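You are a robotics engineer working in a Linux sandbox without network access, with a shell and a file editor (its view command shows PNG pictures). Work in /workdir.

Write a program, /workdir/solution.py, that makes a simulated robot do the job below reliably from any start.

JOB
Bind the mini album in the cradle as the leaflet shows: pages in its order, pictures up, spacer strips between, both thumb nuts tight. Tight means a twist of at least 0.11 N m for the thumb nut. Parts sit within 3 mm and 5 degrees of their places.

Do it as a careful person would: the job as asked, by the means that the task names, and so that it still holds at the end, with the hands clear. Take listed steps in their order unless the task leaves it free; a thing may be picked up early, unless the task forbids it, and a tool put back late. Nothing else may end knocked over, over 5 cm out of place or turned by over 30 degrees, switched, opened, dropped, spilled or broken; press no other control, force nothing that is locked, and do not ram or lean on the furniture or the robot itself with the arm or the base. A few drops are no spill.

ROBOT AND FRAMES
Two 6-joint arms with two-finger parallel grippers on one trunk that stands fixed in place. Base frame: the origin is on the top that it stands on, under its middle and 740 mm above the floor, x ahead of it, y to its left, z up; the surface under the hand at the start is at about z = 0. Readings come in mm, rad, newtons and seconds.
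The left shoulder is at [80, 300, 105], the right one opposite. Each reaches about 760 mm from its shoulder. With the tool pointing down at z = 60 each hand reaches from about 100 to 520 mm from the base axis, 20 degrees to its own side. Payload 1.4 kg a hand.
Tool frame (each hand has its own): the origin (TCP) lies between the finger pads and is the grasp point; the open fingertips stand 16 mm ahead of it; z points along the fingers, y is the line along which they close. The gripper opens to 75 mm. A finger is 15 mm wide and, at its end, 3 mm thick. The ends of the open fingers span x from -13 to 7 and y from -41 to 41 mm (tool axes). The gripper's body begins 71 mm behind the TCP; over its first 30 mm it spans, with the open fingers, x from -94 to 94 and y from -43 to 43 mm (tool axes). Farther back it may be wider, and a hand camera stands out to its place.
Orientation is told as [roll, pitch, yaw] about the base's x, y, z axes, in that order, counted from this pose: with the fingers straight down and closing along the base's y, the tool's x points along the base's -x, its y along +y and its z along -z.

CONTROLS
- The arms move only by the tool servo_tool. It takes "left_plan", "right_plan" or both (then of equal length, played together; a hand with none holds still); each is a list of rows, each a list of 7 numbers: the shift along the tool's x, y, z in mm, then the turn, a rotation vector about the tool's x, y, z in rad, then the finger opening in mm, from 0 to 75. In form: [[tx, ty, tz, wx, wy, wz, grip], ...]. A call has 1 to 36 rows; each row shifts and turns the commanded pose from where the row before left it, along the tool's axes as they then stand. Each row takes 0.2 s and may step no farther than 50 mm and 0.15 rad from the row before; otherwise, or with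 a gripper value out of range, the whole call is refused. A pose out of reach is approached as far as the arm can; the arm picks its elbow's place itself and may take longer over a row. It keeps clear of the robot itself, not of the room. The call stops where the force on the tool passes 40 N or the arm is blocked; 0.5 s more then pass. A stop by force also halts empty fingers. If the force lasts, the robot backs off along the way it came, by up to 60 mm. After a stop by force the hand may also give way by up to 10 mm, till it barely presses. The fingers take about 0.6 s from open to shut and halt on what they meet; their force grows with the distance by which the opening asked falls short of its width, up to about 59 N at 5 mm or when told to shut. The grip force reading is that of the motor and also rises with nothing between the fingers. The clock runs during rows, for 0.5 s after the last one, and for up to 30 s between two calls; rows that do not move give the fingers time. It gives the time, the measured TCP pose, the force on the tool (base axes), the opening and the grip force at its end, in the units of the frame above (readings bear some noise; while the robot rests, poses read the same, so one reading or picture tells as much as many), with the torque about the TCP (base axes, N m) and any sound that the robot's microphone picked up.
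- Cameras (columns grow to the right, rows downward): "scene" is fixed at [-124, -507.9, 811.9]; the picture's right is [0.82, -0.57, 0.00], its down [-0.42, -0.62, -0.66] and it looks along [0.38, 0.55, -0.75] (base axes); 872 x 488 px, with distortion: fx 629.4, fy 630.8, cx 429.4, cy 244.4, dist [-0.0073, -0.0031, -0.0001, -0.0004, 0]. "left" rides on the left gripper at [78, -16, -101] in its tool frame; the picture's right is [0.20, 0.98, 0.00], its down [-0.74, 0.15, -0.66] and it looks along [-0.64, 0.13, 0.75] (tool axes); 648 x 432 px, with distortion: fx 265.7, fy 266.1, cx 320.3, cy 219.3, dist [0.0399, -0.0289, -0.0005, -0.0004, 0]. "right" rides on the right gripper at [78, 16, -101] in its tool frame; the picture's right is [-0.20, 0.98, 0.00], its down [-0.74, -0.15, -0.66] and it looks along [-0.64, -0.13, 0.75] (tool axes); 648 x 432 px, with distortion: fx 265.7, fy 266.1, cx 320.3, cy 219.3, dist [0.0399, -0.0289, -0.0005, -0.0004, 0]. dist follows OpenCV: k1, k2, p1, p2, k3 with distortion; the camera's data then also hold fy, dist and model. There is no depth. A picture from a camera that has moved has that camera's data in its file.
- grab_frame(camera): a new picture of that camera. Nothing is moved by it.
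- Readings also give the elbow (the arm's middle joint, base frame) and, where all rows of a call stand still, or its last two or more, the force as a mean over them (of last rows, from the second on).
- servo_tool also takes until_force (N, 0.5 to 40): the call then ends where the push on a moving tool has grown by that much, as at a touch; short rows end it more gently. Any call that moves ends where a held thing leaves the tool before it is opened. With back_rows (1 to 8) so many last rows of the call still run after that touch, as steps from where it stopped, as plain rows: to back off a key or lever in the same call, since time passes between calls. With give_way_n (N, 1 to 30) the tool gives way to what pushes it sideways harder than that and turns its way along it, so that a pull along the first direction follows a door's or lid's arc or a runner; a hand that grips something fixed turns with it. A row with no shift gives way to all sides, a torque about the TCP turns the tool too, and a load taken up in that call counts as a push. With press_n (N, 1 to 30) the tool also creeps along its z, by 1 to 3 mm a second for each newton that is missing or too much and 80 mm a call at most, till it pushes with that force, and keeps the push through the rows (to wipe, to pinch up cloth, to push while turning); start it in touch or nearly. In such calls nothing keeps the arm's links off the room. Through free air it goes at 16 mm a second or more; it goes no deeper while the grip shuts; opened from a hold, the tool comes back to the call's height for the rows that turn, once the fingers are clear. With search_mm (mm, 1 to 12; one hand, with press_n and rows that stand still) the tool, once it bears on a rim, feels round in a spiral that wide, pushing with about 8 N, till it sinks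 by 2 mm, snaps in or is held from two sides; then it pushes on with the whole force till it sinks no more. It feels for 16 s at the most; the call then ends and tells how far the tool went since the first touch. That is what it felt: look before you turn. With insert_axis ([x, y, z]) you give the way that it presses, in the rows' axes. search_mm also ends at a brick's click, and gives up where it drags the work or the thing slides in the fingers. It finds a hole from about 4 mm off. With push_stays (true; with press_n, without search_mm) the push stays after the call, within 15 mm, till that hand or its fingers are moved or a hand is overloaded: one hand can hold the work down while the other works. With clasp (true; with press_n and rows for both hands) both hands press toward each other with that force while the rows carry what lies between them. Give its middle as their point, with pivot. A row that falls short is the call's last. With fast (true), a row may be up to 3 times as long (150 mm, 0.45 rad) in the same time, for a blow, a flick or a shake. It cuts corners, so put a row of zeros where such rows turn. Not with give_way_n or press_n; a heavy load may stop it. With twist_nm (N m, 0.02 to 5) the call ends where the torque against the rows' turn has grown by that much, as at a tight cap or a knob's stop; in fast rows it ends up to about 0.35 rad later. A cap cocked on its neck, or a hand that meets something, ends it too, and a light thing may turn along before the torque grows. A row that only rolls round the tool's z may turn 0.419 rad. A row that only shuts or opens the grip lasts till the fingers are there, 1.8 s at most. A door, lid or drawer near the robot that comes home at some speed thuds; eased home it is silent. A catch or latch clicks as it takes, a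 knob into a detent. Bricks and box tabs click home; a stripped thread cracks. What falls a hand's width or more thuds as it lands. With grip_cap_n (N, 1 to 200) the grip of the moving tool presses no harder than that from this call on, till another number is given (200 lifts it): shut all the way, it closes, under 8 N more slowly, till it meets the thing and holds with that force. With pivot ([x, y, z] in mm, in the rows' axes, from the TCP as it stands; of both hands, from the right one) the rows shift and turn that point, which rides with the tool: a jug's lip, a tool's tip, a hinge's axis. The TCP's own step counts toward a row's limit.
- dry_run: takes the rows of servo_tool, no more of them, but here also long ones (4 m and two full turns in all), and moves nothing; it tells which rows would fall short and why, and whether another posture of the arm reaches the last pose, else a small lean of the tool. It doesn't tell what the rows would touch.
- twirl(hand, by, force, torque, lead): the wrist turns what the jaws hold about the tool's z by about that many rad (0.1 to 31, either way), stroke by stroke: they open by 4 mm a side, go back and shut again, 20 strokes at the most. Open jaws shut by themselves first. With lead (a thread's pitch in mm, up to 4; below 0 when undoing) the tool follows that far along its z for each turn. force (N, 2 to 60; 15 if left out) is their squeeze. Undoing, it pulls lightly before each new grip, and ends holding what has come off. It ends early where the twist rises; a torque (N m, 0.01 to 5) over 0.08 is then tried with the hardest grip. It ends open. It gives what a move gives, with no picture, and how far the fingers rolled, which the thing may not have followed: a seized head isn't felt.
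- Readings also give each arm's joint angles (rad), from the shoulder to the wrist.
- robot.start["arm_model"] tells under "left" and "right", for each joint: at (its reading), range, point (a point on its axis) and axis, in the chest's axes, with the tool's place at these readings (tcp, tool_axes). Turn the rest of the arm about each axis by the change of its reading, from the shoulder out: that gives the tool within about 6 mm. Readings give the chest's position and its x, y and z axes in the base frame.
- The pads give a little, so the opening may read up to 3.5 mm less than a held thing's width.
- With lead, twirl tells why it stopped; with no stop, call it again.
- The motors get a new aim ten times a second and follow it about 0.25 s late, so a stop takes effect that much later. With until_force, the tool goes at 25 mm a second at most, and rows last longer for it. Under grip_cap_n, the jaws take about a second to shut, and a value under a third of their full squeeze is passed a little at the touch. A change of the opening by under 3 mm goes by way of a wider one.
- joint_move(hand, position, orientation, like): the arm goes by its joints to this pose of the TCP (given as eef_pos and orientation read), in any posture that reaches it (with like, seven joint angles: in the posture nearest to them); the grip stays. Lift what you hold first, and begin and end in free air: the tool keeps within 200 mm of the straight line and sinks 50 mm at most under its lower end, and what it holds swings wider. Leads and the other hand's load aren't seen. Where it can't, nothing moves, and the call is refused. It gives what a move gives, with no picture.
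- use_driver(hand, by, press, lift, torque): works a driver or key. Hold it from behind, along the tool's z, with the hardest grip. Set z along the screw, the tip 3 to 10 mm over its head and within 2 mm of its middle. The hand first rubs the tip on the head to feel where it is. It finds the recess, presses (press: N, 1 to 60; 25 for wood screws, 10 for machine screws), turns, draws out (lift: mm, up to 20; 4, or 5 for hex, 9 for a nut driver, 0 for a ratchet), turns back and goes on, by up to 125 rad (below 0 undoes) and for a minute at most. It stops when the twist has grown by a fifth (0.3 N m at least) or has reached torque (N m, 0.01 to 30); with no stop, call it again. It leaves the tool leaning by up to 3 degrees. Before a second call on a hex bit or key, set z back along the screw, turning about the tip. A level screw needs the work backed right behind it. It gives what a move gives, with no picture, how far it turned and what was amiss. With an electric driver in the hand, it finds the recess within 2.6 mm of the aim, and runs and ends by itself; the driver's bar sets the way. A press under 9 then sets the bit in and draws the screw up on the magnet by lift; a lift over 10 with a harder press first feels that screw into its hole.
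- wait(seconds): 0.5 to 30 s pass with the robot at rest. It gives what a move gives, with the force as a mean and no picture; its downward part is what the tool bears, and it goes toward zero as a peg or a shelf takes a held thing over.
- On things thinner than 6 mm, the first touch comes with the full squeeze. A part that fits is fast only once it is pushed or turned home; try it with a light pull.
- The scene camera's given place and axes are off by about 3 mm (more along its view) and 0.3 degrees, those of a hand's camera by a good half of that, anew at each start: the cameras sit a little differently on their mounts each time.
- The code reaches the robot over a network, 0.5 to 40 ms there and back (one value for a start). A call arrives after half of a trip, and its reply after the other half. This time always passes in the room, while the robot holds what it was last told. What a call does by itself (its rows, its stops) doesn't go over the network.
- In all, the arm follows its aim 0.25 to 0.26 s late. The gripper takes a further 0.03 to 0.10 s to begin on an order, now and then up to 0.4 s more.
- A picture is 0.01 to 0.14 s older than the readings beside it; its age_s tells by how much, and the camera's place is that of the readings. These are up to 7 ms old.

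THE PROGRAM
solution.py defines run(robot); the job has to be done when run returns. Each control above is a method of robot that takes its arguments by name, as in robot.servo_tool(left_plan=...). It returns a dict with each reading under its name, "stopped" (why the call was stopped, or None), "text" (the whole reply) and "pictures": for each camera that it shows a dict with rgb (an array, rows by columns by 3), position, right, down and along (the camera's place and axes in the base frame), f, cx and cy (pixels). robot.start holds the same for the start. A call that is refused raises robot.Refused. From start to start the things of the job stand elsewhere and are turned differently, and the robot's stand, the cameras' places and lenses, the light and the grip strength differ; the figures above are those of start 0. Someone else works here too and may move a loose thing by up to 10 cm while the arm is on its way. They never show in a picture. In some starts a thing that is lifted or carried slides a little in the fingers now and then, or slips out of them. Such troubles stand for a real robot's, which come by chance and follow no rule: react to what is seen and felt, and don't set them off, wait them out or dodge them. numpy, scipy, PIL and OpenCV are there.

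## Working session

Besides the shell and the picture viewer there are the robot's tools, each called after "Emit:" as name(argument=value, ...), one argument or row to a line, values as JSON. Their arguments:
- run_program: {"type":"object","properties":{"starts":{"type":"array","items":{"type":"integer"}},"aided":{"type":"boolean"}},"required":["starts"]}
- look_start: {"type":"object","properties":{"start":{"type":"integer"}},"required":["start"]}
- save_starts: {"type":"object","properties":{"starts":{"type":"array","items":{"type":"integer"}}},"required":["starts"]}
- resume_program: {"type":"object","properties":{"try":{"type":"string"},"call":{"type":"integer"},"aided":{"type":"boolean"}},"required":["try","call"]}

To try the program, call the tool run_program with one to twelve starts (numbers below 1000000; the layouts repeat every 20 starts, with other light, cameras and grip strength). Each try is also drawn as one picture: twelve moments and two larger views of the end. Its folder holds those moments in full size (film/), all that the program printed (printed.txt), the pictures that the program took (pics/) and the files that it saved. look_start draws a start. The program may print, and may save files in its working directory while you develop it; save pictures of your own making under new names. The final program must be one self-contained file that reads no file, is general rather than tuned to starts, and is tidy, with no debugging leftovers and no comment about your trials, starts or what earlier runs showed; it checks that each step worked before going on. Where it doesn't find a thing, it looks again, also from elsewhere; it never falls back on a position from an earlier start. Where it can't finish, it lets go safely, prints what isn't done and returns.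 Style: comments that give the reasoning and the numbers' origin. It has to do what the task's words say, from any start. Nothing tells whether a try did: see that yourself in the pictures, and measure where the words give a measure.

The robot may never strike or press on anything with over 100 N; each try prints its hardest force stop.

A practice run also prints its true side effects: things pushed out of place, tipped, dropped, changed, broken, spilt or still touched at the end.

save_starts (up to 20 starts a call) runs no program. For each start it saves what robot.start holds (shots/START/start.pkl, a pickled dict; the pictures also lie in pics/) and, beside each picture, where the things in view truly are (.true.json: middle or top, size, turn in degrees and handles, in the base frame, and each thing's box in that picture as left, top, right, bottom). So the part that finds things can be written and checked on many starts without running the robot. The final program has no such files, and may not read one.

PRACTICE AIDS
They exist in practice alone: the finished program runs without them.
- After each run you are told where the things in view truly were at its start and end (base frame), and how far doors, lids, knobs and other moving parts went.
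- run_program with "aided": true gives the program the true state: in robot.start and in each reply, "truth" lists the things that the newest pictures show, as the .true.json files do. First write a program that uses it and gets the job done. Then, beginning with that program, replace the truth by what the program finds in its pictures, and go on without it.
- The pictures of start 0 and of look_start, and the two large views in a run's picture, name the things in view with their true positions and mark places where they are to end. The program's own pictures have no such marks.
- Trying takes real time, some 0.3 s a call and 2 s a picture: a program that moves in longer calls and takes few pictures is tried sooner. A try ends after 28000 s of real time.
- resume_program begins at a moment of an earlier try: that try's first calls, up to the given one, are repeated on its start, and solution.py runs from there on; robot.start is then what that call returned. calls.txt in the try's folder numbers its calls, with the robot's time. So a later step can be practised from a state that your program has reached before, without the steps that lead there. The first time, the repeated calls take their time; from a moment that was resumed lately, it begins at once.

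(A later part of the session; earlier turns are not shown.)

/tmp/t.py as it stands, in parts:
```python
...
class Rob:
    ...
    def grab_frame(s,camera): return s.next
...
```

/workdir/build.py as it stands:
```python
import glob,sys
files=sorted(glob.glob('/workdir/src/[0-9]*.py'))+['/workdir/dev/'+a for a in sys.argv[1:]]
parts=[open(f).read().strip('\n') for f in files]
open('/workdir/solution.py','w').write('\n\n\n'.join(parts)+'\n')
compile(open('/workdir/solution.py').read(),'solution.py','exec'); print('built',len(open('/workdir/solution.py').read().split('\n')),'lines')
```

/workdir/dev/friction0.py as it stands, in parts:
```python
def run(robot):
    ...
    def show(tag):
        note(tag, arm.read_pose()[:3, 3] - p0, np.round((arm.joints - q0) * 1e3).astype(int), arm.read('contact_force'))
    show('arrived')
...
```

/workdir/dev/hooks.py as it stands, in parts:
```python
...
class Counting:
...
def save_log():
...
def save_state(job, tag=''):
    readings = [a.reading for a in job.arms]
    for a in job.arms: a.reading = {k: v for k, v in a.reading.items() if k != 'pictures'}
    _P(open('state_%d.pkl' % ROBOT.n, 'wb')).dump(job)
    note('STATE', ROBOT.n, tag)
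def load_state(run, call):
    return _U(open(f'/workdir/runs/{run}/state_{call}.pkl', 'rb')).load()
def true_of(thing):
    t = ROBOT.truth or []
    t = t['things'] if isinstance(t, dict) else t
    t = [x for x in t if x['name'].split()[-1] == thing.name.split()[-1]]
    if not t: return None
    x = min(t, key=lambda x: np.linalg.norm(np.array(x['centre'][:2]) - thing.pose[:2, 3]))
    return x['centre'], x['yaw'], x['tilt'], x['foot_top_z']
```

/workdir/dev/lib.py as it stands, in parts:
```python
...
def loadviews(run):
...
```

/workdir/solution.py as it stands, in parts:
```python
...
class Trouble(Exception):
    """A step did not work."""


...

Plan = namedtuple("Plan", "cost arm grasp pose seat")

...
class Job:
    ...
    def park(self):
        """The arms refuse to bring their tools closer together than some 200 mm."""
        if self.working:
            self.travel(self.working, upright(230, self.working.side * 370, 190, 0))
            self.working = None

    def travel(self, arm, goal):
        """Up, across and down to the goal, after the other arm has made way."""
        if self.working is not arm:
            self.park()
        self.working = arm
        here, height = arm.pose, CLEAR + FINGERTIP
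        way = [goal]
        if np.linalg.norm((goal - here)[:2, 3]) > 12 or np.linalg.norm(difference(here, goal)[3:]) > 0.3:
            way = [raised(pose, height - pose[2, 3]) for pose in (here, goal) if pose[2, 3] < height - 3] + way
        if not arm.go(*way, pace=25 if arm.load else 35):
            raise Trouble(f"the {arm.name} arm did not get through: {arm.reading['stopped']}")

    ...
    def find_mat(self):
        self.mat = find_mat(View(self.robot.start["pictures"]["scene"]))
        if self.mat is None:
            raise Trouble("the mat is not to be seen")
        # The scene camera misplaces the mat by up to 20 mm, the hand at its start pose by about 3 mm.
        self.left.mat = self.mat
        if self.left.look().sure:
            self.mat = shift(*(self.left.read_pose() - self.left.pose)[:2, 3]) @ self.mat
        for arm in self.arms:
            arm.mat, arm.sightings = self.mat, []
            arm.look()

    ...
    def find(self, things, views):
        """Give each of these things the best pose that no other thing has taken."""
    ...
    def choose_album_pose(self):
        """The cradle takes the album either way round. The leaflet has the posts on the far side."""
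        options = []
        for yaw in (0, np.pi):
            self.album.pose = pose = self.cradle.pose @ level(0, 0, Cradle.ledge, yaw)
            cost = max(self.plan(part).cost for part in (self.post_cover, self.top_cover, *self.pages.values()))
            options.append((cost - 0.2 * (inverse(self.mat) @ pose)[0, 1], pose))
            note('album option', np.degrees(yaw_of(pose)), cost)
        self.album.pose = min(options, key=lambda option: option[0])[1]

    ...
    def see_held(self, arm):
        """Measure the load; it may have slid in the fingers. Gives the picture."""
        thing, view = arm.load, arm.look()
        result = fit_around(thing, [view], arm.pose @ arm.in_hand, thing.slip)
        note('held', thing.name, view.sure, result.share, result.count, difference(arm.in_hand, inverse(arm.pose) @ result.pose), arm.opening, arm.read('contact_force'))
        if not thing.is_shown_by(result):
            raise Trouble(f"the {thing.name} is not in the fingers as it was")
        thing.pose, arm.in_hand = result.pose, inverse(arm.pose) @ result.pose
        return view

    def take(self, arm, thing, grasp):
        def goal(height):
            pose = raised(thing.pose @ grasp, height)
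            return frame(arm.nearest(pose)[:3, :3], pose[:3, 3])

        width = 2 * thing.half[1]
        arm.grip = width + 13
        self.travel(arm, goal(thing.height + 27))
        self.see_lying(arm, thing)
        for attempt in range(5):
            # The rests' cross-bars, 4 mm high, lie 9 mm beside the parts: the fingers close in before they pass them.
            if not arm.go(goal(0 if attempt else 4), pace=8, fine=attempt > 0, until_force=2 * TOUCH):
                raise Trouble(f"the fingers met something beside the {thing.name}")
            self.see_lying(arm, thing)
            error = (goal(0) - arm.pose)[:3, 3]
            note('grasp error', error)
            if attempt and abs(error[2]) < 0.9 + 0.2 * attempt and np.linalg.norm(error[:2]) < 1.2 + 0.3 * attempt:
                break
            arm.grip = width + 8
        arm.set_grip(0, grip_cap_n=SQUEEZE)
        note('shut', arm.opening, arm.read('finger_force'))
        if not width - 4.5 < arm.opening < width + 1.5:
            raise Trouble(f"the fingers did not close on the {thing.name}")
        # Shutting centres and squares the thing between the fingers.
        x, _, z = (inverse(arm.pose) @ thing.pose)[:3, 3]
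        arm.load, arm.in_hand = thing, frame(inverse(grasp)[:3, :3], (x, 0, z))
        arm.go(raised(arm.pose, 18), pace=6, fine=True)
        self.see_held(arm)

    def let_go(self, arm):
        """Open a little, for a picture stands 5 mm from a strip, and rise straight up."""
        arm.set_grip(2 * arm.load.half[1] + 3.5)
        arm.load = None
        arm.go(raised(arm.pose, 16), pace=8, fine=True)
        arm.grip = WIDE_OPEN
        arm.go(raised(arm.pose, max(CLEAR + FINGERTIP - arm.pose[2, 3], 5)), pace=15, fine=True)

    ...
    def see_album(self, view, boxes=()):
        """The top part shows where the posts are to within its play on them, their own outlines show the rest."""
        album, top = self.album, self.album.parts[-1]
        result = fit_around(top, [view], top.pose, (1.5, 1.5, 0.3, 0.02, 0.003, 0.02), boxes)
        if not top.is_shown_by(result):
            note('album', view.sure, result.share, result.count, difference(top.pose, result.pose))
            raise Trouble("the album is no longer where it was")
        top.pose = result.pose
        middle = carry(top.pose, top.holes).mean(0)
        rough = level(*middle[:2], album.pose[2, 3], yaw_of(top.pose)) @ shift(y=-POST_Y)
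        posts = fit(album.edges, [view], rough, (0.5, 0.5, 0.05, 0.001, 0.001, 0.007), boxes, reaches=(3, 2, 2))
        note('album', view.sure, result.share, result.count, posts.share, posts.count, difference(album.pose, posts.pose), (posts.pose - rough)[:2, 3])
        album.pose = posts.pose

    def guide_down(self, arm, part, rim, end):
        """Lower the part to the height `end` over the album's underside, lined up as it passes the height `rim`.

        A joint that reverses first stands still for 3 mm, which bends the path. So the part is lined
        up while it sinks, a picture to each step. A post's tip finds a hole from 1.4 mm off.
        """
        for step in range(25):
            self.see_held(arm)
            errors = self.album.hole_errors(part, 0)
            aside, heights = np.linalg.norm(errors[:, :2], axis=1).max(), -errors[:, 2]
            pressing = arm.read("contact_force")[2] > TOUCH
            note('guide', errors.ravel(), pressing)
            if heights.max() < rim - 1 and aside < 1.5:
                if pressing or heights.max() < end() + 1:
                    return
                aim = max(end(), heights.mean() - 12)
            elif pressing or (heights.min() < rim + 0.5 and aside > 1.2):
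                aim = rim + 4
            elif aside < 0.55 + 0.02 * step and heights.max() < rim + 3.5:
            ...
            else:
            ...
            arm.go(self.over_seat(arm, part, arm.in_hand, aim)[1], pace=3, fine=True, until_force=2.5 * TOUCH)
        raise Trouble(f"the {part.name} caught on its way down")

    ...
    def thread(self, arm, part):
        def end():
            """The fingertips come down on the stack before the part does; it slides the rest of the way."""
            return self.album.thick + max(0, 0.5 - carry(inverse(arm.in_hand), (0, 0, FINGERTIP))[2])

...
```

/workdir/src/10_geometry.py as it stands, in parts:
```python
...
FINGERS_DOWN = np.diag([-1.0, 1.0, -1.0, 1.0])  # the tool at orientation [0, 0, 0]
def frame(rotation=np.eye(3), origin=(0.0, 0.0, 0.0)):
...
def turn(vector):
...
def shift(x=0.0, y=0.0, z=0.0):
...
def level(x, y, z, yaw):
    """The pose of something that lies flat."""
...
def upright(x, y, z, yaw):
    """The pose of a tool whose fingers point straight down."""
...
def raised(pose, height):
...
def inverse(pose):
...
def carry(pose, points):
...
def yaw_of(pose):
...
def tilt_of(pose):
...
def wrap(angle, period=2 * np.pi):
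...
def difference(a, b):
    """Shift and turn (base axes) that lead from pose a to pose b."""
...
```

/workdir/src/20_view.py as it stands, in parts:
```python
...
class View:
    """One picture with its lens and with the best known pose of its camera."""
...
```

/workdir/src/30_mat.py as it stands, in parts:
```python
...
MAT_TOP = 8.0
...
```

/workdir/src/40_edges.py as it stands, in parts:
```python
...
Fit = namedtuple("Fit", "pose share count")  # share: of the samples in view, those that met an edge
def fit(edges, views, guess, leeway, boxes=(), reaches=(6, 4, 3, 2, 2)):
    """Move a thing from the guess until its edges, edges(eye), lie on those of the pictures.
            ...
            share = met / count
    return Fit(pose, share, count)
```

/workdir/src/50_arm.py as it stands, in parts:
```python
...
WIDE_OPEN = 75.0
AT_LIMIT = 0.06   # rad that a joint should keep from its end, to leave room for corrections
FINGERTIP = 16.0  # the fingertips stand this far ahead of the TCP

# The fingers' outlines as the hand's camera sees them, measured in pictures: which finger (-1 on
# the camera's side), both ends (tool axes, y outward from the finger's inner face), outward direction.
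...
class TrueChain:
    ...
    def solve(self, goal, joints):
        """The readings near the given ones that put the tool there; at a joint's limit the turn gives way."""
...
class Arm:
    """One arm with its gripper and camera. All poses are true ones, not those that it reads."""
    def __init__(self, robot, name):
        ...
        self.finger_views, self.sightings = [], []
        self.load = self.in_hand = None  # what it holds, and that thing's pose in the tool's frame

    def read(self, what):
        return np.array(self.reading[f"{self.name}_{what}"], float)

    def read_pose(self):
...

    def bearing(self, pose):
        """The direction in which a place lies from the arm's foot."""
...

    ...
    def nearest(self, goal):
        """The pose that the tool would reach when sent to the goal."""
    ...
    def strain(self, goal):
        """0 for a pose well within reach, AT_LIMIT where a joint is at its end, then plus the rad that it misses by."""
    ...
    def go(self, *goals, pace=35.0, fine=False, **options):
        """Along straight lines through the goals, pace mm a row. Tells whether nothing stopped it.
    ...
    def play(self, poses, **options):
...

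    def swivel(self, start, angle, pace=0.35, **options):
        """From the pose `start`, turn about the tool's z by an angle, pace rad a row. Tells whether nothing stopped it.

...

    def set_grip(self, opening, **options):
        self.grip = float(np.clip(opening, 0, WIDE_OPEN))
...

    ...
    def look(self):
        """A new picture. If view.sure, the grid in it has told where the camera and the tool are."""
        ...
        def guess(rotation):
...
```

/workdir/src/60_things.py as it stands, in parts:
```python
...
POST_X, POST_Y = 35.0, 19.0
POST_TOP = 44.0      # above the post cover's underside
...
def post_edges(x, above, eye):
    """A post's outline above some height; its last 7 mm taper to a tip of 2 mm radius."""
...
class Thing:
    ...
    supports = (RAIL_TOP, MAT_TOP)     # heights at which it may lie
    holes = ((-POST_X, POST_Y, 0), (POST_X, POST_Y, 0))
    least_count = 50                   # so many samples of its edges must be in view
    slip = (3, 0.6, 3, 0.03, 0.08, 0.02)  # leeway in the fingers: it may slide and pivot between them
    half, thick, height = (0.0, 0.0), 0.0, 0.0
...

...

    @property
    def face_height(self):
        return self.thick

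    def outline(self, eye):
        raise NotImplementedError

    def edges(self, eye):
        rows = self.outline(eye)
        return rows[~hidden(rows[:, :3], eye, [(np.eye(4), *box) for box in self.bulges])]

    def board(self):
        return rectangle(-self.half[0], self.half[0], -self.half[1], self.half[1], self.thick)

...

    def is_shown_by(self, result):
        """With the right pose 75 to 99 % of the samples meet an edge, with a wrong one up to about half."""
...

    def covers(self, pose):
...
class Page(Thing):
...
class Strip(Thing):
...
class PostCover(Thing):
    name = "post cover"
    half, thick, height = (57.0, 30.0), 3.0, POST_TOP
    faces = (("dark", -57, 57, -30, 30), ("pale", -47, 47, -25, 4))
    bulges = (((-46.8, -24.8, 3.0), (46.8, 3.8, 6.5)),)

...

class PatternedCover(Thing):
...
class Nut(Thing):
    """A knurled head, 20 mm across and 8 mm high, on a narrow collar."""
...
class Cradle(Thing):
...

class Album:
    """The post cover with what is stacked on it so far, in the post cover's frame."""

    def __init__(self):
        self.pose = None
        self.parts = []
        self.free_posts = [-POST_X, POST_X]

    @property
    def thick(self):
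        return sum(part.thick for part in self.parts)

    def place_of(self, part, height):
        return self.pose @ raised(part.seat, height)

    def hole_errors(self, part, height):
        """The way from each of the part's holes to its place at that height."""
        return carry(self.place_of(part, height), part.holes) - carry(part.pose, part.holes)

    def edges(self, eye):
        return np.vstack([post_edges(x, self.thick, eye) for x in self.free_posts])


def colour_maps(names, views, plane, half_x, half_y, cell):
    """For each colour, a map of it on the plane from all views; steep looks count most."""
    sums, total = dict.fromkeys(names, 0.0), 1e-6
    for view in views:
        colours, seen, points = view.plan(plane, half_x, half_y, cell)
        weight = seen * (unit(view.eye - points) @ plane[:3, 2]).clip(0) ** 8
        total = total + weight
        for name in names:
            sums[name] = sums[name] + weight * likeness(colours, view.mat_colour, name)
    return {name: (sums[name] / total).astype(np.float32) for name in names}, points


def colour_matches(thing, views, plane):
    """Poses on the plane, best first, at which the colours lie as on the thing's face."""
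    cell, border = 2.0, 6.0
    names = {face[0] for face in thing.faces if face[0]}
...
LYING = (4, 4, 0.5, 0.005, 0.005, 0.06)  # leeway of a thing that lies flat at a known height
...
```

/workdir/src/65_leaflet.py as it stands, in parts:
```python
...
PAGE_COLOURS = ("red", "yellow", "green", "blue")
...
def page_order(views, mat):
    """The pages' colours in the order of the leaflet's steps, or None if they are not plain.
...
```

```bash
cd /workdir; cp -r src /tmp/src_bak3; python - <<'E'
s=open('src/40_edges.py').read()
s=s.replace('''    return Fit(pose, share, count)''','''    return Fit(pose, share, count)


def fit_about(pivot, edges, views, guess, leeway, boxes=()):
    """Like fit(), with the leeway reckoned at another point of the thing."""
    offset = np.r_[pivot, np.zeros(8)]
    result = fit(lambda eye: edges(eye + pivot) - offset, views, guess @ shift(*pivot), leeway, boxes)
    return result._replace(pose=result.pose @ inverse(shift(*pivot)))''')
open('src/40_edges.py','w').write(s)

s=open('src/60_things.py').read()
s=s.replace('''    holes = ((-POST_X, POST_Y, 0), (POST_X, POST_Y, 0))
    least_count''','''    holes = ((-POST_X, POST_Y, 0), (POST_X, POST_Y, 0))
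    rim = POST_TOP                     # the height in the album at which it may catch on its way down
    least_count''')
s=s.replace('''    @property
    def face_height(self):
        return self.thick
''','''    @property
    def face_height(self):
        return self.thick

    @property
    def leads(self):
        """The points of its underside that must get past the rim."""
        return self.holes

    @property
    def width(self):
        return 2 * self.half[1]
''')
s=s.replace('''    half, thick, height = (57.0, 30.0), 3.0, POST_TOP
''','''    half, thick, height = (57.0, 30.0), 3.0, POST_TOP
    rim, leads = 6.0, ((-57, 0, 0), (57, 0, 0))  # its ends go between the cradle's walls
''')
a=s.index('class Album'); b=s.index('def colour_maps')
s=s[:a]+'''class Album:
    """The post cover with what is stacked on it so far, in the post cover's frame."""

    def __init__(self):
        self.pose = None
        self.parts = []
        self.nuts = []  # those that are tight

    @property
    def thick(self):
        return sum(part.thick for part in self.parts)

    @property
    def free_posts(self):
        return [x for x in (-POST_X, POST_X) if all(nut.seat[0, 3] != x for nut in self.nuts)]

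    def place_of(self, part, height):
        return self.pose @ raised(part.seat, height)

    def misfit(self, part, height):
        """How far the part's leads lie beside their places at the most, and how high each is above that height."""
        errors = carry(part.pose, part.leads) - carry(self.place_of(part, height), part.leads)
        return np.linalg.norm(errors[:, :2], axis=1).max(), errors[:, 2]

    def marks(self, eye, but=None):
        """The outlines of the posts, or of the nuts on them."""
        rows = [post_edges(x, self.thick, eye) for x in self.free_posts if x != but]
        for nut in self.nuts:
            place = np.r_[nut.seat[:2, 3], self.thick]
            rows.append(nut.edges(eye - place) + np.r_[place, np.zeros(8)])
        return np.vstack(rows)

    def boxes(self):
        """What it hides of the cradle; the pages' index tabs stand out by 9 mm."""
        return [(self.pose, (-64, -31, 0), (64, 31, self.thick))] if self.parts else []


'''+s[b:]
a=s.index('LYING = ')
s=s[:a]+'''LYING = (4, 4, 0.2, 0.003, 0.003, 0.06)  # leeway of a thing that lies flat at a known height


def fit_around(thing, views, guess, leeway, boxes=(), enough=0.75):
    """Like fit(), but if too few samples meet an edge, try again from all round the guess.

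    A fit finds its way from some 2 mm off, so only the directions with more leeway need new starts.
    """
    best = fit(thing.edges, views, guess, leeway, boxes)
    if best.share < enough:
        levers = (1, 1, 1, thing.half[1], thing.half[0], 0)
        for start in product(*((-1.25 * free, 0, 1.25 * free) if free * lever > 2 else (0,)
                               for free, lever in zip(leeway, levers))):
            if any(start):
                result = fit(thing.edges, views, guess @ frame(turn(start[3:]), start[:3]), leeway, boxes)
                if result.share > best.share + 0.02 and result.count >= thing.least_count:
                    best = result
    return best


def nearest_views(views, pose):
    return sorted(views, key=lambda view: np.linalg.norm(view.eye - pose[:3, 3]))[:3]


def search(thing, views, mat, support, taken=()):
    """The poses, best first, where colours and edges fit the thing lying at that height, clear of those taken."""
    found = []
    for score, pose in colour_matches(thing, views, raised(mat, support + thing.face_height - MAT_TOP)):
        if not any(other.covers(pose) for other in taken):
            result = fit_around(thing, nearest_views(views, pose), raised(pose, -thing.face_height), LYING)
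            if thing.is_shown_by(result):
                found.append((score + result.share, result.pose))
    return [pose for _, pose in sorted(found, key=lambda pair: -pair[0])]
'''
open('src/60_things.py','w').write(s)
E
cd dev; cat > t1.py <<'E'
from lib import *
import time
for r in ['016_start5','016_start3','015_start6','015_start0']:
    V=loadviews(r); mat=V[10].mat; T=mat@level(-60,0,24,-np.pi/2)
    A=[v for v in V if v.where.startswith('add')]
    c=PostCover(); t=time.time()
    f=max((fit_around(c,[A[0]],T@level(0,0,0,yaw),(1,1,3,.05,.05,.02),enough=1) for yaw in (0,np.pi)),key=lambda f:f.share)
    print(r,f.share,carry(f.pose,c.leads)[:,2]-32,time.time()-t)
    if r=='016_start5':
        H=[v for v in V if v.where.startswith('see_held<guide')]
        for v in [v for v in H if 31<=v.index<=34]:
            t=time.time(); f=fit_around(c,[v],v.tool@v.in_hand,c.slip,enough=.81); print(' held',v.index,f.share,carry(f.pose,c.leads)[:,2]-32,time.time()-t)
E
python t1.py
```

```text
016_start5 0.9046242774566474 [5.59 0.29] 0.29262542724609375
 held 31 0.9038461538461539 [5.25 0.13] 0.38428521156311035
 held 32 0.8603773584905661 [ 5.63 -0.03] 0.014163970947265625
 held 33 0.8970588235294118 [5.67 0.18] 0.37804102897644043
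 held 34 0.8550185873605948 [5.82 0.18] 0.41777467727661133
016_start3 0.8583815028901735 [0.1  0.09] 0.26921820640563965
015_start6 0.7745664739884393 [1.01 0.93] 0.27404260635375977
015_start0 0.8294797687861272 [0.69 1.3 ] 0.2841017246246338
```

```bash
cd /workdir; python - <<'E'
s=open('src/50_arm.py').read()
a=s.index('    def swivel(self'); b=s.index('    def set_grip(self')
s=s[:a]+'''    def swivel(self, start, axis, angle, pace, **options):
        """From the pose `start`, turn about the vertical through a point, pace rad a row. Tells whether nothing stopped it.

        The TCP lies beside the last joint's axis, so the whole arm takes part, and its errors would
        lead a plain roll some millimetres astray.
        """
        path, joints = [], self.joints
        for part in np.linspace(0, angle, int(abs(angle) / pace) + 2)[1:]:
            joints = self.true.solve(level(*axis, part) @ shift(*-axis) @ start, joints)
            path.append(self.chain.pose(joints)[0])
        return self.play(path, **options)

'''+s[b:]
s=s.replace('''        self.load = self.in_hand = None  # what it holds, and that thing's pose in the tool's frame
''','''        self.load = self.in_hand = None  # what it holds, and that thing's pose in the tool's frame
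        self.load_share = 1.0            # how well the load's edges fitted in the last picture
        self.taken_from = None           # where the load lay
''')
s=s.replace('''    def bearing(self''','''    def spans(self, thing):
        """Whether the shut fingers stand as far apart as the thing is wide; the pads give by up to 3.5 mm."""
        return thing.width - 4.5 < self.opening < thing.width + 1.5

    def bearing(self''')
open('src/50_arm.py','w').write(s)
E
cat > src/70_job.py <<'E'
# ---------------------------------------------------------------------------
# The job
# ---------------------------------------------------------------------------

CLEAR = 95.0    # fingertips travel this high: the posts reach up to z = 76, a nut on a post's tip to 86
SQUEEZE = 30.0  # N, for carrying
TOUCH = 8.0     # N; the joints' friction alone makes the vertical force read up to 4 N
DEPTH = 9.5     # the fingertips reach this far below a part on a rest, so that it may slide some way
SEATED = 3.5    # mm: a picture gives a part's height to 2 mm, and one that has caught is 5 mm high or more
STROKE = 1.8    # rad that the hand turns to either side of straight ahead; the last joint ends at 2.06
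TWIST = 0.16    # N m: the 0.11 asked for, and half as much again for the coarse torque reading
ATTEMPTS = 5


class Trouble(Exception):
    """A step did not work."""


def note(*a):
    pass


Plan = namedtuple("Plan", "cost arm grasp pose seat")


class Job:
    def __init__(self, robot):
        self.robot = robot
        self.left, self.right = self.arms = [Arm(robot, name) for name in ("left", "right")]
        self.working = None  # the arm that is out of its parking place
        self.mat = None
        self.cradle, self.post_cover, self.top_cover = Cradle(), PostCover(), PatternedCover()
        self.pages = {colour: Page(colour) for colour in PAGE_COLOURS}
        self.strips, self.nuts = [Strip() for _ in range(5)], [Nut() for _ in range(2)]
        self.parts = [self.post_cover, self.top_cover, *self.pages.values(), *self.strips, *self.nuts]
        self.album = Album()

    @property
    def missing(self):
        """The parts that are not yet in their places."""
        return [part for part in self.parts if part not in self.album.parts + self.album.nuts]

    # -- getting about --

    def rise(self, arm):
        arm.go(raised(arm.pose, max(CLEAR + FINGERTIP - arm.pose[2, 3], 3)), pace=15, fine=True)

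    def park(self):
        """The arms refuse to bring their tools closer together than some 200 mm."""
        if self.working:
            self.travel(self.working, upright(230, self.working.side * 370, 190, 0))
            self.working = None

    def travel(self, arm, goal):
        """Up, across and down to the goal, after the other arm has made way."""
        if self.working is not arm:
            self.park()
        self.working = arm
        here, height = arm.pose, CLEAR + FINGERTIP
        way = [goal]
        if np.linalg.norm((goal - here)[:2, 3]) > 12 or np.linalg.norm(difference(here, goal)[3:]) > 0.3:
            way = [raised(pose, height - pose[2, 3]) for pose in (here, goal) if pose[2, 3] < height - 3] + way
        if not arm.go(*way, pace=25 if arm.load else 35):
            raise Trouble(f"the {arm.name} arm did not get through: {arm.reading['stopped']}")

    # -- finding things --

    def find_mat(self):
        self.mat = find_mat(View(self.robot.start["pictures"]["scene"]))
        if self.mat is None:
            for arm in self.arms:  # they may hide too much of it
                self.travel(arm, upright(150, arm.side * 520, 250, arm.side * 1.2))
                self.working = None
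            self.mat = find_mat(View(self.robot.grab_frame(camera="scene")["pictures"]["scene"]))
        if self.mat is None:
            raise Trouble("the mat is not to be seen")
        # The scene camera misplaces the mat by up to 20 mm, the hand at its start pose by about 3 mm.
        self.left.mat = self.mat
        if self.left.look().sure:
            self.mat = shift(*(self.left.read_pose() - self.left.pose)[:2, 3]) @ self.mat
        for arm in self.arms:
            arm.mat, arm.sightings = self.mat, []
            arm.look()

    def survey(self, lanes):
        """Pictures from lines along the mat, so many mm beyond its middle, each camera looking inward."""
        views = []
        for arm in (self.right, self.left):
            for lane, distance in product(lanes, (325, 195, 80)):
                self.travel(arm, self.mat @ upright(lane, arm.side * distance, 125, -arm.side * np.pi / 2))
                views.append(arm.look())
        return [view for view in views if view.sure]

    def find_cradle(self, views):
        """Someone may have moved it. Then what is uppermost in it is easiest to find."""
        cradle, album = self.cradle, self.album
        if cradle.pose is None:
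            cradle.pose = next(iter(search(cradle, views, self.mat, MAT_TOP)), None)
            return cradle.pose is not None
        result = fit_around(cradle, nearest_views(views, cradle.pose), cradle.pose, LYING, album.boxes())
        note('cradle', result.share, result.count, difference(cradle.pose, result.pose))
        if cradle.is_shown_by(result):
            top, was, found = cradle, cradle.pose, [result.pose]
        else:
            top = album.parts[-1] if album.parts else cradle
            was = album.place_of(top, album.thick - top.thick) if album.parts else cradle.pose
            found = search(top, views, self.mat, was[2, 3])
        for pose in found[:1]:
            change = level(*pose[:2, 3], 0, wrap(yaw_of(pose) - yaw_of(was), top.period)) @ shift(*-was[:2, 3])
            cradle.pose, album.pose = change @ cradle.pose, change @ album.pose
        return bool(found)

    def find_parts(self, parts, views):
        """Give each of these parts the best pose that nothing else has taken."""
        for part in parts:
            part.pose = None
        for part in parts:
            for support in part.supports:
                if part.pose is None:
                    alike = [other for other in parts if other.name == part.name and other.pose is None]
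                    for other, pose in zip(alike, search(part, views, self.mat, support, [self.cradle, *parts])):
                        other.pose = pose

    def look_round(self, wanted):
        """Find the cradle and the loose parts anew; look from elsewhere too while a wanted one is not found."""
        loose = [part for part in self.missing if all(part is not arm.load for arm in self.arms)]
        views = []
        for lanes in ((0,), (-95, 85)):
            views += self.survey(lanes)
            if not views or not self.find_cradle(views):
                lost = [self.cradle]
                continue
            self.find_parts(loose, views)
            lost = [part for part in wanted if part.pose is None]
            note('found', [(part.name, None if part.pose is None else part.pose[:3, 3].round().tolist()) for part in loose])
            if not lost:
                return
        raise Trouble(f"the {lost[0].name} is not to be found")

    def read_leaflet(self):
        arm, views = self.left, []
        for places in (((100, -40, 220), (100, 130, 220)), ((70, 45, 260), (110, -110, 200), (110, 220, 200))):
            arm.grip = 0.0  # shut fingers hide less of it
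            for place in places:
                self.travel(arm, self.mat @ frame(turn((0, -0.7, 0)), place) @ FINGERS_DOWN)
                views.append(arm.look())
            arm.grip = WIDE_OPEN
            order = page_order(views, self.mat)
            if order:
                return [self.pages[colour] for colour in order]
        raise Trouble("the leaflet cannot be read")

    # -- planning --

    def grasp_of(self, part, yaw, lean):
        """The tool's pose in a part's frame: across its width, leaning about the line along which it closes."""
        floor = MAT_TOP
        if self.cradle.covers(part.pose):
            floor = self.album.pose[2, 3] + self.album.thick if self.album.parts else MAT_TOP + Cradle.thick
        depth = min(DEPTH, max(part.pose[2, 3] - floor, 0) - part.thick / 8)
        middle = part.thick / 2
        return upright(0, 0, middle, yaw) @ frame(turn((0, lean, 0))) @ shift(z=middle + depth - FINGERTIP)

    def over_seat(self, arm, seat, in_hand, height):
        """The strain and the tool's pose that holds a part over its seat, this high above the album's underside.

        At the end of its reach the tool cannot point straight down. A board may then roll a
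        little about the line of its holes, which still lets it slide down the posts.
        """
        options = []
        for roll in (0, 0.05, -0.05, 0.1, -0.1):
            rolled = frame(turn((roll, 0, 0)), (0, POST_Y, height)) @ shift(y=-POST_Y)
            goal = self.album.pose @ rolled @ seat @ inverse(in_hand)
            options.append((arm.strain(goal) + 0.4 * abs(roll), goal))
            if options[-1][0] < 0.02:
                break
        return min(options, key=lambda option: option[0])

    def holding(self, arm, height):
        """The tool's pose that holds its load over the load's seat."""
        return self.over_seat(arm, arm.load.seat, arm.in_hand, height)[1]

    def choices(self, arm, part):
        """The ways to handle a part: the tool's yaw on it, which of its like poses counts, and its seat."""
        if not isinstance(part, Nut):
            return [(yaw, part.pose @ level(0, 0, 0, half), part.seat)
                    for yaw in (0, np.pi) for half in np.arange(0, 6, part.period)]
        ahead = arm.bearing(self.album.pose) - yaw_of(self.album.pose)
        return [(0, level(*part.pose[:3, 3], arm.bearing(part.pose)), level(x, POST_Y, 0, ahead + 0.5 * STROKE))
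                for x in self.album.free_posts]

    def plan(self, part):
        """The arm and the grasp that suit both taking and placing."""
        options = [Plan(np.inf, None, None, part.pose, part.seat)]
        for lean in (0, 0.12, -0.12, 0.25, -0.25):
            for arm in self.arms:
                for yaw, pose, seat in self.choices(arm, part):
                    grasp = self.grasp_of(part, yaw, lean)
                    taking = arm.strain(pose @ grasp)
                    if taking < AT_LIMIT + 0.2:
                        placing = self.over_seat(arm, seat, inverse(grasp), part.rim + 3)[0]
                        far = sum(arm.distance(place) for place in (pose, self.album.pose @ seat))
                        cost = taking + 3 * placing + 0.15 * abs(lean) + 2e-5 * far
                        options.append(Plan(cost, arm, grasp, pose, seat))
            if min(option.cost for option in options) < 0.035:
                break
        return min(options, key=lambda option: option.cost)

    def choose_album_pose(self):
        """The cradle takes the album either way round. The leaflet has the posts on the far side."""
        options = []
        for yaw in (0, np.pi):
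            self.album.pose = pose = self.cradle.pose @ level(0, 0, Cradle.ledge, yaw)
            cost = max(self.plan(part).cost for part in (self.post_cover, self.top_cover, *self.pages.values()))
            options.append((cost - 0.2 * (inverse(self.mat) @ pose)[0, 1], pose))
            note('album option', np.degrees(yaw_of(pose)), cost)
        self.album.pose = min(options, key=lambda option: option[0])[1]

    # -- taking and letting go --

    def see_lying(self, arm, part):
        view = arm.look()
        result = fit_around(part, [view], part.pose, LYING)
        note('lying', part.name, view.sure, result.share, result.count, difference(part.pose, result.pose))
        if not part.is_shown_by(result):
            raise Trouble(f"the {part.name} is no longer where it was")
        part.pose = result.pose

    def see_held(self, arm):
        """Measure the load; it may have slid in the fingers. Gives the picture."""
        part = arm.load
        if not arm.spans(part):
            raise Trouble(f"the {part.name} has slipped out of the fingers")
        view = arm.look()
        result = fit_around(part, [view], arm.pose @ arm.in_hand, part.slip, enough=arm.load_share - 0.04)
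        note('held', part.name, view.sure, result.share, result.count, difference(arm.in_hand, inverse(arm.pose) @ result.pose), arm.opening, arm.read('contact_force'))
        if not part.is_shown_by(result):
            raise Trouble(f"the {part.name} is not in the fingers as it was")
        part.pose, arm.in_hand, arm.load_share = result.pose, inverse(arm.pose) @ result.pose, result.share
        return view

    def take(self, arm, part, grasp):
        def goal(height):
            pose = raised(part.pose @ grasp, height)
            return frame(arm.nearest(pose)[:3, :3], pose[:3, 3])

        arm.grip = part.width + 13
        self.travel(arm, goal(part.height + 27))
        self.see_lying(arm, part)
        for attempt in range(5):
            # The rests' cross-bars, 4 mm high, lie 9 mm beside the parts: the fingers close in before they pass them.
            if not arm.go(goal(0 if attempt else 4), pace=8, fine=attempt > 0, until_force=2 * TOUCH):
                raise Trouble(f"the fingers met something beside the {part.name}")
            self.see_lying(arm, part)
            error = (goal(0) - arm.pose)[:3, 3]
            note('grasp error', error)
            if attempt and abs(error[2]) < 0.9 + 0.2 * attempt and np.linalg.norm(error[:2]) < 1.2 + 0.3 * attempt:
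                break
            arm.grip = part.width + 8
        arm.set_grip(0, grip_cap_n=SQUEEZE)
        note('shut', arm.opening, arm.read('finger_force'))
        if not arm.spans(part):
            raise Trouble(f"the fingers did not close on the {part.name}")
        # Shutting centres and squares the part between the fingers.
        x, _, z = (inverse(arm.pose) @ part.pose)[:3, 3]
        arm.load, arm.in_hand, arm.load_share = part, frame(inverse(grasp)[:3, :3], (x, 0, z)), 1.0
        arm.taken_from = start = arm.pose
        if tilt_of(part.pose) > 0.04:
            # A part that hangs aslant on a post is wedged till it lies level.
            start = level(*part.pose[:2, 3], carry(part.pose, part.leads)[:, 2].max(), yaw_of(part.pose))
            start = start @ inverse(arm.in_hand)
            arm.go(start, pace=3, fine=True)
        arm.go(raised(start, 18), pace=6, fine=True)
        self.see_held(arm)

    def fetch(self, part):
        """The arm that holds the part, after taking it if need be."""
        for arm in self.arms:
            if arm.load is part:
                return arm
        if part.pose is None:
            raise Trouble(f"the {part.name} is not in sight")
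        cost, arm, grasp, part.pose, part.seat = self.plan(part)
        if arm is None:
            raise Trouble(f"the {part.name} is out of reach")
        note('PLAN', part.name, arm.name, cost, grasp[:3, 0])
        self.take(arm, part, grasp)
        return arm

    def let_go(self, arm, width):
        """Open a little, for a picture stands 5 mm from a strip, and rise straight up."""
        arm.set_grip(width + 3.5)
        arm.load = None
        arm.go(raised(arm.pose, 16), pace=8, fine=True)
        arm.grip = WIDE_OPEN
        self.rise(arm)

    # -- stacking --

    def see_cradle(self, view, boxes):
        result = fit_around(self.cradle, [view], self.cradle.pose, (4, 4, 0.05, 0.001, 0.001, 0.06), boxes)
        note('cradle', result.share, result.count, difference(self.cradle.pose, result.pose))
        if not self.cradle.is_shown_by(result):
            raise Trouble("the cradle is no longer where it was")
        self.album.pose = result.pose @ inverse(self.cradle.pose) @ self.album.pose
        self.cradle.pose = result.pose

    def see_album(self, view, boxes=(), but=None):
        """The top part shows where the posts are to within its play on them, their own outlines show the rest."""
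        album, top = self.album, self.album.parts[-1]
        middle, seat = np.mean(top.holes, axis=0), album.place_of(top, album.thick - top.thick)
        # Until the nuts are tight, the boards sag by up to 2 degrees about the line of their holes.
        result = fit_about(middle, top.edges, [view], seat, (1.5, 1.5, 0.2, 0.03, 0.003, 0.02), boxes)
        if not top.is_shown_by(result):
            note('album', view.sure, result.share, result.count, difference(seat, result.pose))
            raise Trouble("the album is no longer where it was")
        rough = level(*carry(result.pose, middle)[:2], album.pose[2, 3], yaw_of(result.pose @ inverse(top.seat)))
        rough = rough @ shift(y=-POST_Y)
        marks = fit(lambda eye: album.marks(eye, but), [view], rough, (0.5, 0.5, 0.05, 0.001, 0.001, 0.007),
                    boxes, reaches=(3, 2, 2))
        note('album', view.sure, result.share, result.count, marks.share, marks.count, difference(album.pose, marks.pose), (marks.pose - rough)[:2, 3])
        album.pose = marks.pose

    def guide_down(self, arm, end):
        """Lower the load to the height end() above the album's underside, lined up as it passes its rim.

        A joint that reverses first stands still for 3 mm, which bends the path. So the part is lined
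        up while it sinks, a picture to each step. A post's tip finds a hole from 1.4 mm off.
        """
        part, rim = arm.load, arm.load.rim
        for step in range(25):
            self.see_held(arm)
            aside, heights = self.album.misfit(part, 0)
            pressing = arm.read("contact_force")[2] > TOUCH
            note('guide', aside, heights, pressing)
            if heights.max() < rim - 1 and aside < 1.5:
                if pressing or heights.max() < end() + 1:
                    return
                aim = max(end(), heights.mean() - 12)
            elif heights.min() < rim + 1 and (pressing or aside > 1.2 or np.ptp(heights) > 1.5):
                arm.go(raised(arm.pose, rim + 5 - heights.min()), pace=3)  # it has caught: lift it clear
                continue
            elif aside < 0.55 + 0.02 * step and heights.max() < rim + 3.5 and np.ptp(heights) < 1.5:
                aim = max(end() - 1, rim - 5)
            else:
                aim = max(rim + 1.5, heights.mean() - 3)
            arm.go(self.holding(arm, aim), pace=3, fine=True, until_force=2.5 * TOUCH)
        raise Trouble(f"the {part.name} caught on its way down")

    def set_on(self, arm, end):
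        """Bring the load to its seat, by way of a place beside it from which the seat can be seen."""
        part = arm.load
        above = self.holding(arm, part.rim + (18 if self.album.parts else 29))
        self.travel(arm, shift(*self.album.pose[:2, 1] * -(35 + part.width / 2)) @ above)
        view = self.see_held(arm)
        (self.see_album if self.album.parts else self.see_cradle)(view, part.boxes(part.pose))
        arm.go(self.holding(arm, part.rim + 18), self.holding(arm, part.rim + 7), pace=20)
        self.guide_down(arm, end)

    def is_threaded(self, part):
        """Whether the part lies over its seat, at whatever height."""
        if part.pose is None or any(arm.load is part for arm in self.arms):
            return False
        aside, heights = self.album.misfit(part, 0)
        return aside < 4 and heights.max() < part.rim - 1

    def press_down(self, arm, part):
        """A board that has stuck on the posts slides on when the shut fingers push between them."""
        def over(height):
            return self.album.pose @ upright(0, POST_Y, height + FINGERTIP, yaw)

        yaw = arm.bearing(self.album.pose) - yaw_of(self.album.pose)
        arm.grip = 0.0
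        self.travel(arm, over(POST_TOP + 8))
        arm.go(over(self.album.thick + part.thick), pace=4, until_force=2 * TOUCH)
        self.let_go(arm, 0)

    def see_seated(self, arm, part):
        """Measure the part that was let go over its seat. Gives whether it is down, and the picture."""
        view, height = arm.look(), self.album.thick
        seat = self.album.place_of(part, height)
        results = [fit_around(part, [view], guess, (1, 1, 3, 0.05, 0.05, 0.02), enough=1) for guess in (seat, part.pose)]
        result = results[results[1].share > results[0].share + 0.03]
        part.pose = result.pose
        note('seated', result.share, result.count, difference(seat, result.pose), *self.album.misfit(part, height))
        if not part.is_shown_by(result):
            raise Trouble(f"the {part.name} is not on its seat")
        return self.album.misfit(part, height)[1].max() < SEATED, view

    def stack(self, part):
        def end():
            """The fingertips come down on the stack before the part does; it slides the rest of the way."""
            reach = -carry(inverse(arm.in_hand), (0, 0, FINGERTIP))[2]
            return self.album.thick + max(0, reach + 0.5) if self.album.parts else 0

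        if self.is_threaded(part):  # it has slipped out of the fingers into place
            arm = min(self.arms, key=lambda arm: arm.distance(self.album.pose))
            self.travel(arm, upright(*self.album.pose[:2, 3], CLEAR + FINGERTIP, arm.bearing(self.album.pose)))
        else:
            arm = self.fetch(part)
            self.set_on(arm, end)
            self.let_go(arm, part.width)
        down, view = self.see_seated(arm, part)
        if not down and self.album.parts and self.is_threaded(part):
            self.press_down(arm, part)
            down, view = self.see_seated(arm, part)
        if not down:
            raise Trouble(f"the {part.name} has caught above its seat")
        self.album.parts.append(part)

    # -- the nuts --

    def at_nut(self, arm, nut, angle, height=0):
        """The tool's pose round a nut on its post, turned by an angle from straight ahead, its tips at the head's foot."""
        return upright(*nut.pose[:2, 3], nut.pose[2, 3] + 3 + FINGERTIP + height, arm.bearing(nut.pose) + angle)

    def see_nut(self, arm, nut):
        """Its post gives the nut's place, so that one picture shows its height."""
        view, height = arm.look(), nut.pose[2, 3] - self.album.pose[2, 3]
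        self.see_album(view, nut.boxes(nut.pose), but=nut.seat[0, 3])
        result = fit_around(nut, [view], self.album.place_of(nut, height), (0.05, 0.3, 3, 0.002, 0.002, 0.002))
        note('nut', view.sure, result.share, result.count, (inverse(self.album.pose) @ result.pose)[:3, 3], (inverse(self.album.pose) @ arm.pose)[:3, 3])
        if not nut.is_shown_by(result):
            raise Trouble("the thumb nut is not on its post")
        nut.pose = result.pose

    def grip_nut(self, arm, nut):
        """Close round the nut at the start of a stroke."""
        for attempt in range(4):
            self.see_nut(arm, nut)
            goal = self.at_nut(arm, nut, STROKE)
            if np.linalg.norm((goal - arm.pose)[:3, 3]) < 1.0 + 0.2 * attempt:
                break
            arm.go(goal, pace=5, fine=True, until_force=2.5 * TOUCH)
        arm.set_grip(0, grip_cap_n=40)  # the pads then slip on the knurl at about 0.3 N m, which spares the thread
        if not arm.spans(nut):
            raise Trouble("the fingers did not close on the thumb nut")

    def turn_nut(self, arm, nut, angle, pace):
        """Turn the held nut clockwise. Tells whether the twist stopped that."""
        start = frame(arm.pose[:3, :3], np.r_[nut.pose[:2, 3], arm.pose[2, 3]])
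        arm.swivel(start, nut.pose[:3, 3], -angle, pace, twist_nm=TWIST)
        note('turned', arm.read('moment'), arm.read('contact_force'), float(yaw_of(inverse(start) @ arm.pose)))
        return "twist" in (arm.reading["stopped"] or "")

    def screw_down(self, nut):
        """With a pitch of 1 mm, the 6.4 mm from the post's tip to the cover take a dozen strokes."""
        arm = min(self.arms, key=lambda arm: 2e-5 * arm.distance(nut.pose) + max(
            arm.strain(self.at_nut(arm, nut, angle)) for angle in (-STROKE, 0, STROKE)))
        arm.grip = nut.width + 14
        self.travel(arm, self.at_nut(arm, nut, STROKE, 20))
        stops = 0
        for _ in range(22):
            self.grip_nut(arm, nut)
            # A stop comes 0.25 s late. So after one, a short slow stroke checks that the nut holds the twist.
            stopped = self.turn_nut(arm, nut, *((0.5, 0.03) if stops else (2 * STROKE, 0.13)))
            stops = stops + 1 if stopped else 0
            if stops == 2:
                break
            arm.set_grip(nut.width + 14)
            back = wrap(arm.bearing(nut.pose) - yaw_of(arm.pose @ FINGERS_DOWN)) + STROKE
            arm.swivel(self.at_nut(arm, nut, STROKE - back), nut.pose[:3, 3], back, 0.35, fast=True)
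        self.let_go(arm, nut.width + 8)
        self.see_nut(arm, nut)
        if stops < 2 or self.album.misfit(nut, self.album.thick)[1].max() > 2:
            raise Trouble("the thumb nut did not come down tight")
        self.album.nuts.append(nut)

    def fasten(self, nut):
        if not self.is_threaded(nut):
            arm = self.fetch(nut)
            self.set_on(arm, lambda: POST_TOP - 2)  # there its thread meets the post's
            # Half a turn before letting go makes the thread bite.
            arm.swivel(arm.pose, nut.pose[:3, 3], -1.5 * STROKE, 0.13, twist_nm=TWIST)
            self.let_go(arm, nut.width + 4)
        self.screw_down(nut)

    # -- the whole --

    def free_hand(self):
        """After a mishap: let go of whatever is not carried, and rise clear."""
        arm = self.working
        if arm and arm.load and arm.spans(arm.load):
            self.rise(arm)
        elif arm:
            self.let_go(arm, arm.opening + 3 if arm.opening > 5 else 0)

    def persist(self, step, part):
        """Whatever goes wrong, things may no longer be where they were: look round, then go on from there."""
        for attempt in range(ATTEMPTS):
            try:
                if attempt:
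                    self.look_round([part])
                return step(part)
            except Trouble as trouble:
                print(f"Trouble: {trouble}.")
                note('TROUBLE', trouble)
                self.free_hand()
        raise Trouble(f"{ATTEMPTS} attempts at the {part.name} have failed")

    def bind(self):
        self.find_mat()
        self.look_round(self.parts)
        pages = self.read_leaflet()
        note([page.name for page in pages])
        self.choose_album_pose()
        self.persist(self.stack, self.post_cover)
        for strip, board in zip(self.strips, [*pages, self.top_cover]):
            self.persist(self.stack, strip)
            self.persist(self.stack, board)
        for nut in self.nuts:
            self.persist(self.fasten, nut)

    def clear_hands(self):
        """Put back what is still held, and park."""
        self.free_hand()
        for arm in self.arms:
            if arm.load:
                self.travel(arm, raised(arm.taken_from, 20))
                arm.go(raised(arm.taken_from, 1), pace=4, until_force=2 * TOUCH)
                self.let_go(arm, arm.load.width + 4)
        self.park()
E
cat > src/80_run.py <<'E'
def run(robot):
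    job = Job(robot)
    for step in (job.bind, job.clear_hands):
        try:
            step()
        except (Trouble, robot.Refused) as trouble:
            print(f"Stopped: {trouble}.")
    if job.missing:
        print("Not done: " + ", ".join(part.name for part in job.missing) + ".")
    else:
        print("The album is bound and both nuts are tight.")
E
python - <<'E'
s=open('/workdir/dev/hooks.py').read()
a=s.index('def true_of')
s=s[:a]+'''def true_of(thing):
    t = ROBOT.truth or []
    t = t['things'] if isinstance(t, dict) else t
    key = thing.name if 'cover' in thing.name else thing.name.split()[-1]
    t = [x for x in t if x['name'].endswith(key)]
    if not t or thing.pose is None: return None
    x = min(t, key=lambda x: np.linalg.norm(np.array(x['centre']) - thing.pose[:3, 3] - (0, 0, thing.height / 2)))
    return x['centre'], x['yaw'], x['tilt'], x['foot_top_z']
_persist = Job.persist
def _logged_persist(self, step, part):
    save_state(self, part.name)
    _persist(self, step, part)
    note('TRUE', true_of(part), part.pose[:3, 3])
Job.persist = _logged_persist
_see_nut = Job.see_nut
def _logged_nut(self, arm, nut):
    _see_nut(self, arm, nut)
    if ROBOT.truth: note('true', true_of(nut))
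Job.see_nut = _logged_nut
'''
s=s.replace("for a in job.arms: a.reading = {k: v for k, v in a.reading.items() if k != 'pictures'}","for a in job.arms: a.reading = {k: v for k, v in a.reading.items() if k != 'pictures'}; a.finger_views = a.finger_views if len(a.finger_views) < 5 else [None] * 5")
open('/workdir/dev/hooks.py','w').write(s)
E
cat > dev/run0.py <<'E'
_run = run
_init = Job.__init__
def _keep(self, robot):
    global JOB
    _init(self, robot); JOB = self
Job.__init__ = _keep
def run(robot):
    global ROBOT
    ROBOT = Counting(robot)
    try:
        _run(ROBOT)
    except Exception:
        print(traceback.format_exc()[-600:])
    save_state(JOB, 'end')
    save_log()
E
cat > dev/nut0.py <<'E'
def run(robot):
    global ROBOT
    ROBOT = Counting(robot, 340)
    job = load_state('016_start1', 340)
    job.album.nuts = []; job.parts = job.things[1:]
    try:
        for a in job.arms: a.reading = robot.start
        for nut in job.nuts: job.persist(job.fasten, nut)
        job.clear_hands()
    except Exception:
        print(traceback.format_exc()[-600:])
    save_log()
E
python build.py hooks.py nut0.py
```

```text
built 1722 lines
```

Emit:
resume_program(
  try="016_start1",
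  call=340,
  aided=true,
)

```text
start 1: the program ran to its end; ended at 468 s after 85 calls; force stops 0; side effects: album nut0 is still touched; picture: runs/022_start1/film.png
truly, at the start (base frame, mm): binding cradle middle [248.0, 68.0, 23.0], turned 171.0 degrees; post cover middle [225.0, -245.0, 42.0], turned -90.0 degrees; spacer strip middle [182.0, -95.0, 22.0], turned -89.0 degrees; album page middle [335.0, 231.0, 23.0], turned -87.0 degrees; spacer strip middle [236.0, -95.0, 22.0], turned -92.0 degrees; album page middle [225.0, 381.0, 23.0], turned -89.0 degrees; spacer strip middle [290.0, -95.0, 22.0], turned -90.0 degrees; album page middle [335.0, 381.0, 23.0], turned -91.0 degrees; spacer strip middle [344.0, -95.0, 22.0], turned -88.0 degrees; album page middle [225.0, 231.0, 23.0], turned -93.0 degrees; spacer strip middle [398.0, -95.0, 22.0], turned -91.0 degrees; patterned cover middle [335.0, -245.0, 22.0], turned -92.0 degrees; thumb nut middle [360.0, 105.0, 14.0], turned 90.0 degrees; thumb nut middle [360.0, 35.0, 14.0], turned 90.0 degrees; drying rest middle [280.0, -245.0, 14.0], turned -90.0 degrees; drying rest middle [280.0, 235.0, 14.0], turned -90.0 degrees
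truly, at the end (base frame, mm): binding cradle middle [248.0, 68.0, 23.0], turned 171.0 degrees; post cover middle [248.0, 68.0, 54.0], turned -9.0 degrees; album page middle [251.0, 68.0, 42.0], turned -9.0 degrees; spacer strip middle [250.0, 87.0, 56.0], turned -9.0 degrees; album page middle [252.0, 68.0, 48.0], turned -9.0 degrees; spacer strip middle [250.0, 87.0, 50.0], turned -9.0 degrees; album page middle [252.0, 68.0, 54.0], turned -9.0 degrees; spacer strip middle [250.0, 88.0, 43.0], turned -9.0 degrees; album page middle [252.0, 67.0, 60.0], turned -9.0 degrees; patterned cover middle [247.0, 68.0, 65.0], turned -9.0 degrees; thumb nut middle [212.0, 57.0, 101.0], turned 124.0 degrees; thumb nut middle [360.0, 35.0, 14.0], turned 90.0 degrees; project board middle [290.0, 70.0, 4.0], turned -90.0 degrees; drying rest middle [290.0, -95.0, 14.0], turned -90.0 degrees; drying rest middle [280.0, 235.0, 14.0], turned -90.0 degrees; drying rest middle [280.0, -245.0, 14.0], turned -90.0 degrees
Trouble: the thumb nut is not in the fingers as it was.
Trouble: the thumb nut is not in the fingers as it was.
Trouble: the thumb nut is not in the fingers as it was.
Trouble: the thumb nut is not in the fingers as it was.
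Trouble: the thumb nut is not in the fingers as it was.
Traceback (most recent call last):
  File "solution.py", line 1717, in run
    for nut in job.nuts: job.persist(job.fasten, nut)
                         ~~~~~~~~~~~^^^^^^^^^^^^^^^^^
  File "solution.py", line 1700, in _logged_persist
    _persist(self, step, part)
    ~~~~~~~~^^^^^^^^^^^^^^^^^^
  File "solution.py", line 1597, in persist
    raise Trouble(f"{ATTEMPTS} attempts at the {part.name} have failed")
<run_path>.Trouble: 5 attempts at the thumb nut have failed
```

```bash
cd /workdir; wc -l runs/022_start1/notes.txt; grep -v " true \| album " runs/022_start1/notes.txt | cut -c1-170 | head -90
```

```text
31 runs/022_start1/notes.txt
#-1 c340 0s STATE 340 thumb nut
#-1 c340 0s PLAN thumb nut left 0.01 [-1. 0. 0.]
#0 c343 352s lying thumb nut True 0.91 69 [-0.12 0.43 -0.01 0. 0.01 0. ]
#1 c345 354s lying thumb nut True 0.78 69 [ 0.21 0.17 -0. -0. -0. -0. ]
#1 c345 354s grasp error [ 0.3 0.17 -5.67]
#2 c347 355s lying thumb nut True 0.76 63 [-0.14 0. 0. -0. -0. -0. ]
#2 c347 355s grasp error [-0.82 0.86 0.12]
#2 c348 356s shut 18.80 30.9
#3 c350 358s held thumb nut True 0.82 34 [-0. 0.05 -0.25 0. -0. 0. ] 18.80 [ 0.1 -0.3 -2.6]
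#4 c352 360s held thumb nut True 0.71 34 [ 0. 0.06 -0.43 0. 0. -0. ] 18.80 [ 3.6 -3.7 1.2]
#5 c354 362s held thumb nut True 0.65 34 [ 0. -0.03 0.5 -0. -0. -0. ] 18.80 [-0.1 -1.1 1. ]
#5 c354 362s guide 0.47 [50.67] False
#6 c356 363s held thumb nut True 0.62 34 [-0. -0.02 0.14 -0. 0. -0. ] 18.80 [-0.4 -0.2 1.8]
#6 c356 363s TROUBLE the thumb nut is not in the fingers as it was
#12 c371 384s cradle 0.64 375 [ 1.51 5.95 0. -0. -0.01 -0.12]
#12 c371 384s found [('thumb nut', [361.0, 35.0, 8.0])]
#13 c373 388s held thumb nut True 0.62 34 [-0. 0.01 -0.19 0. 0. 0. ] 18.80 [ 3.5 -3.3 1.4]
#13 c373 388s TROUBLE the thumb nut is not in the fingers as it was
#19 c388 409s cradle 0.55 347 [0.19 2.33 0.03 0.01 0. 0.32]
#19 c388 409s found [('thumb nut', [361.0, 35.0, 8.0])]
#20 c390 416s held thumb nut True 0.62 34 [-0. -0. -0.17 0. 0. 0. ] 18.80 [ 4.5 -5. 1.6]
#20 c390 416s TROUBLE the thumb nut is not in the fingers as it was
#26 c405 437s cradle 0.64 377 [ 1.52 6. -0.01 0. -0. -0.58]
#26 c405 437s found [('thumb nut', [361.0, 35.0, 8.0])]
#27 c407 442s held thumb nut True 0.62 34 [-0. 0.06 -0.12 0. 0. 0. ] 18.80 [ 1.2 -0.3 0.1]
#27 c407 442s TROUBLE the thumb nut is not in the fingers as it was
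#33 c422 463s cradle 0.66 369 [0.07 1.77 0.01 0. 0.01 0.02]
#33 c422 463s found [('thumb nut', [361.0, 35.0, 8.0])]
#34 c424 467s held thumb nut True 0.62 34 [-0. 0.05 -0.15 0. 0. -0. ] 18.80 [ 0.9 -1.1 -0.3]
#34 c424 467s TROUBLE the thumb nut is not in the fingers as it was
```

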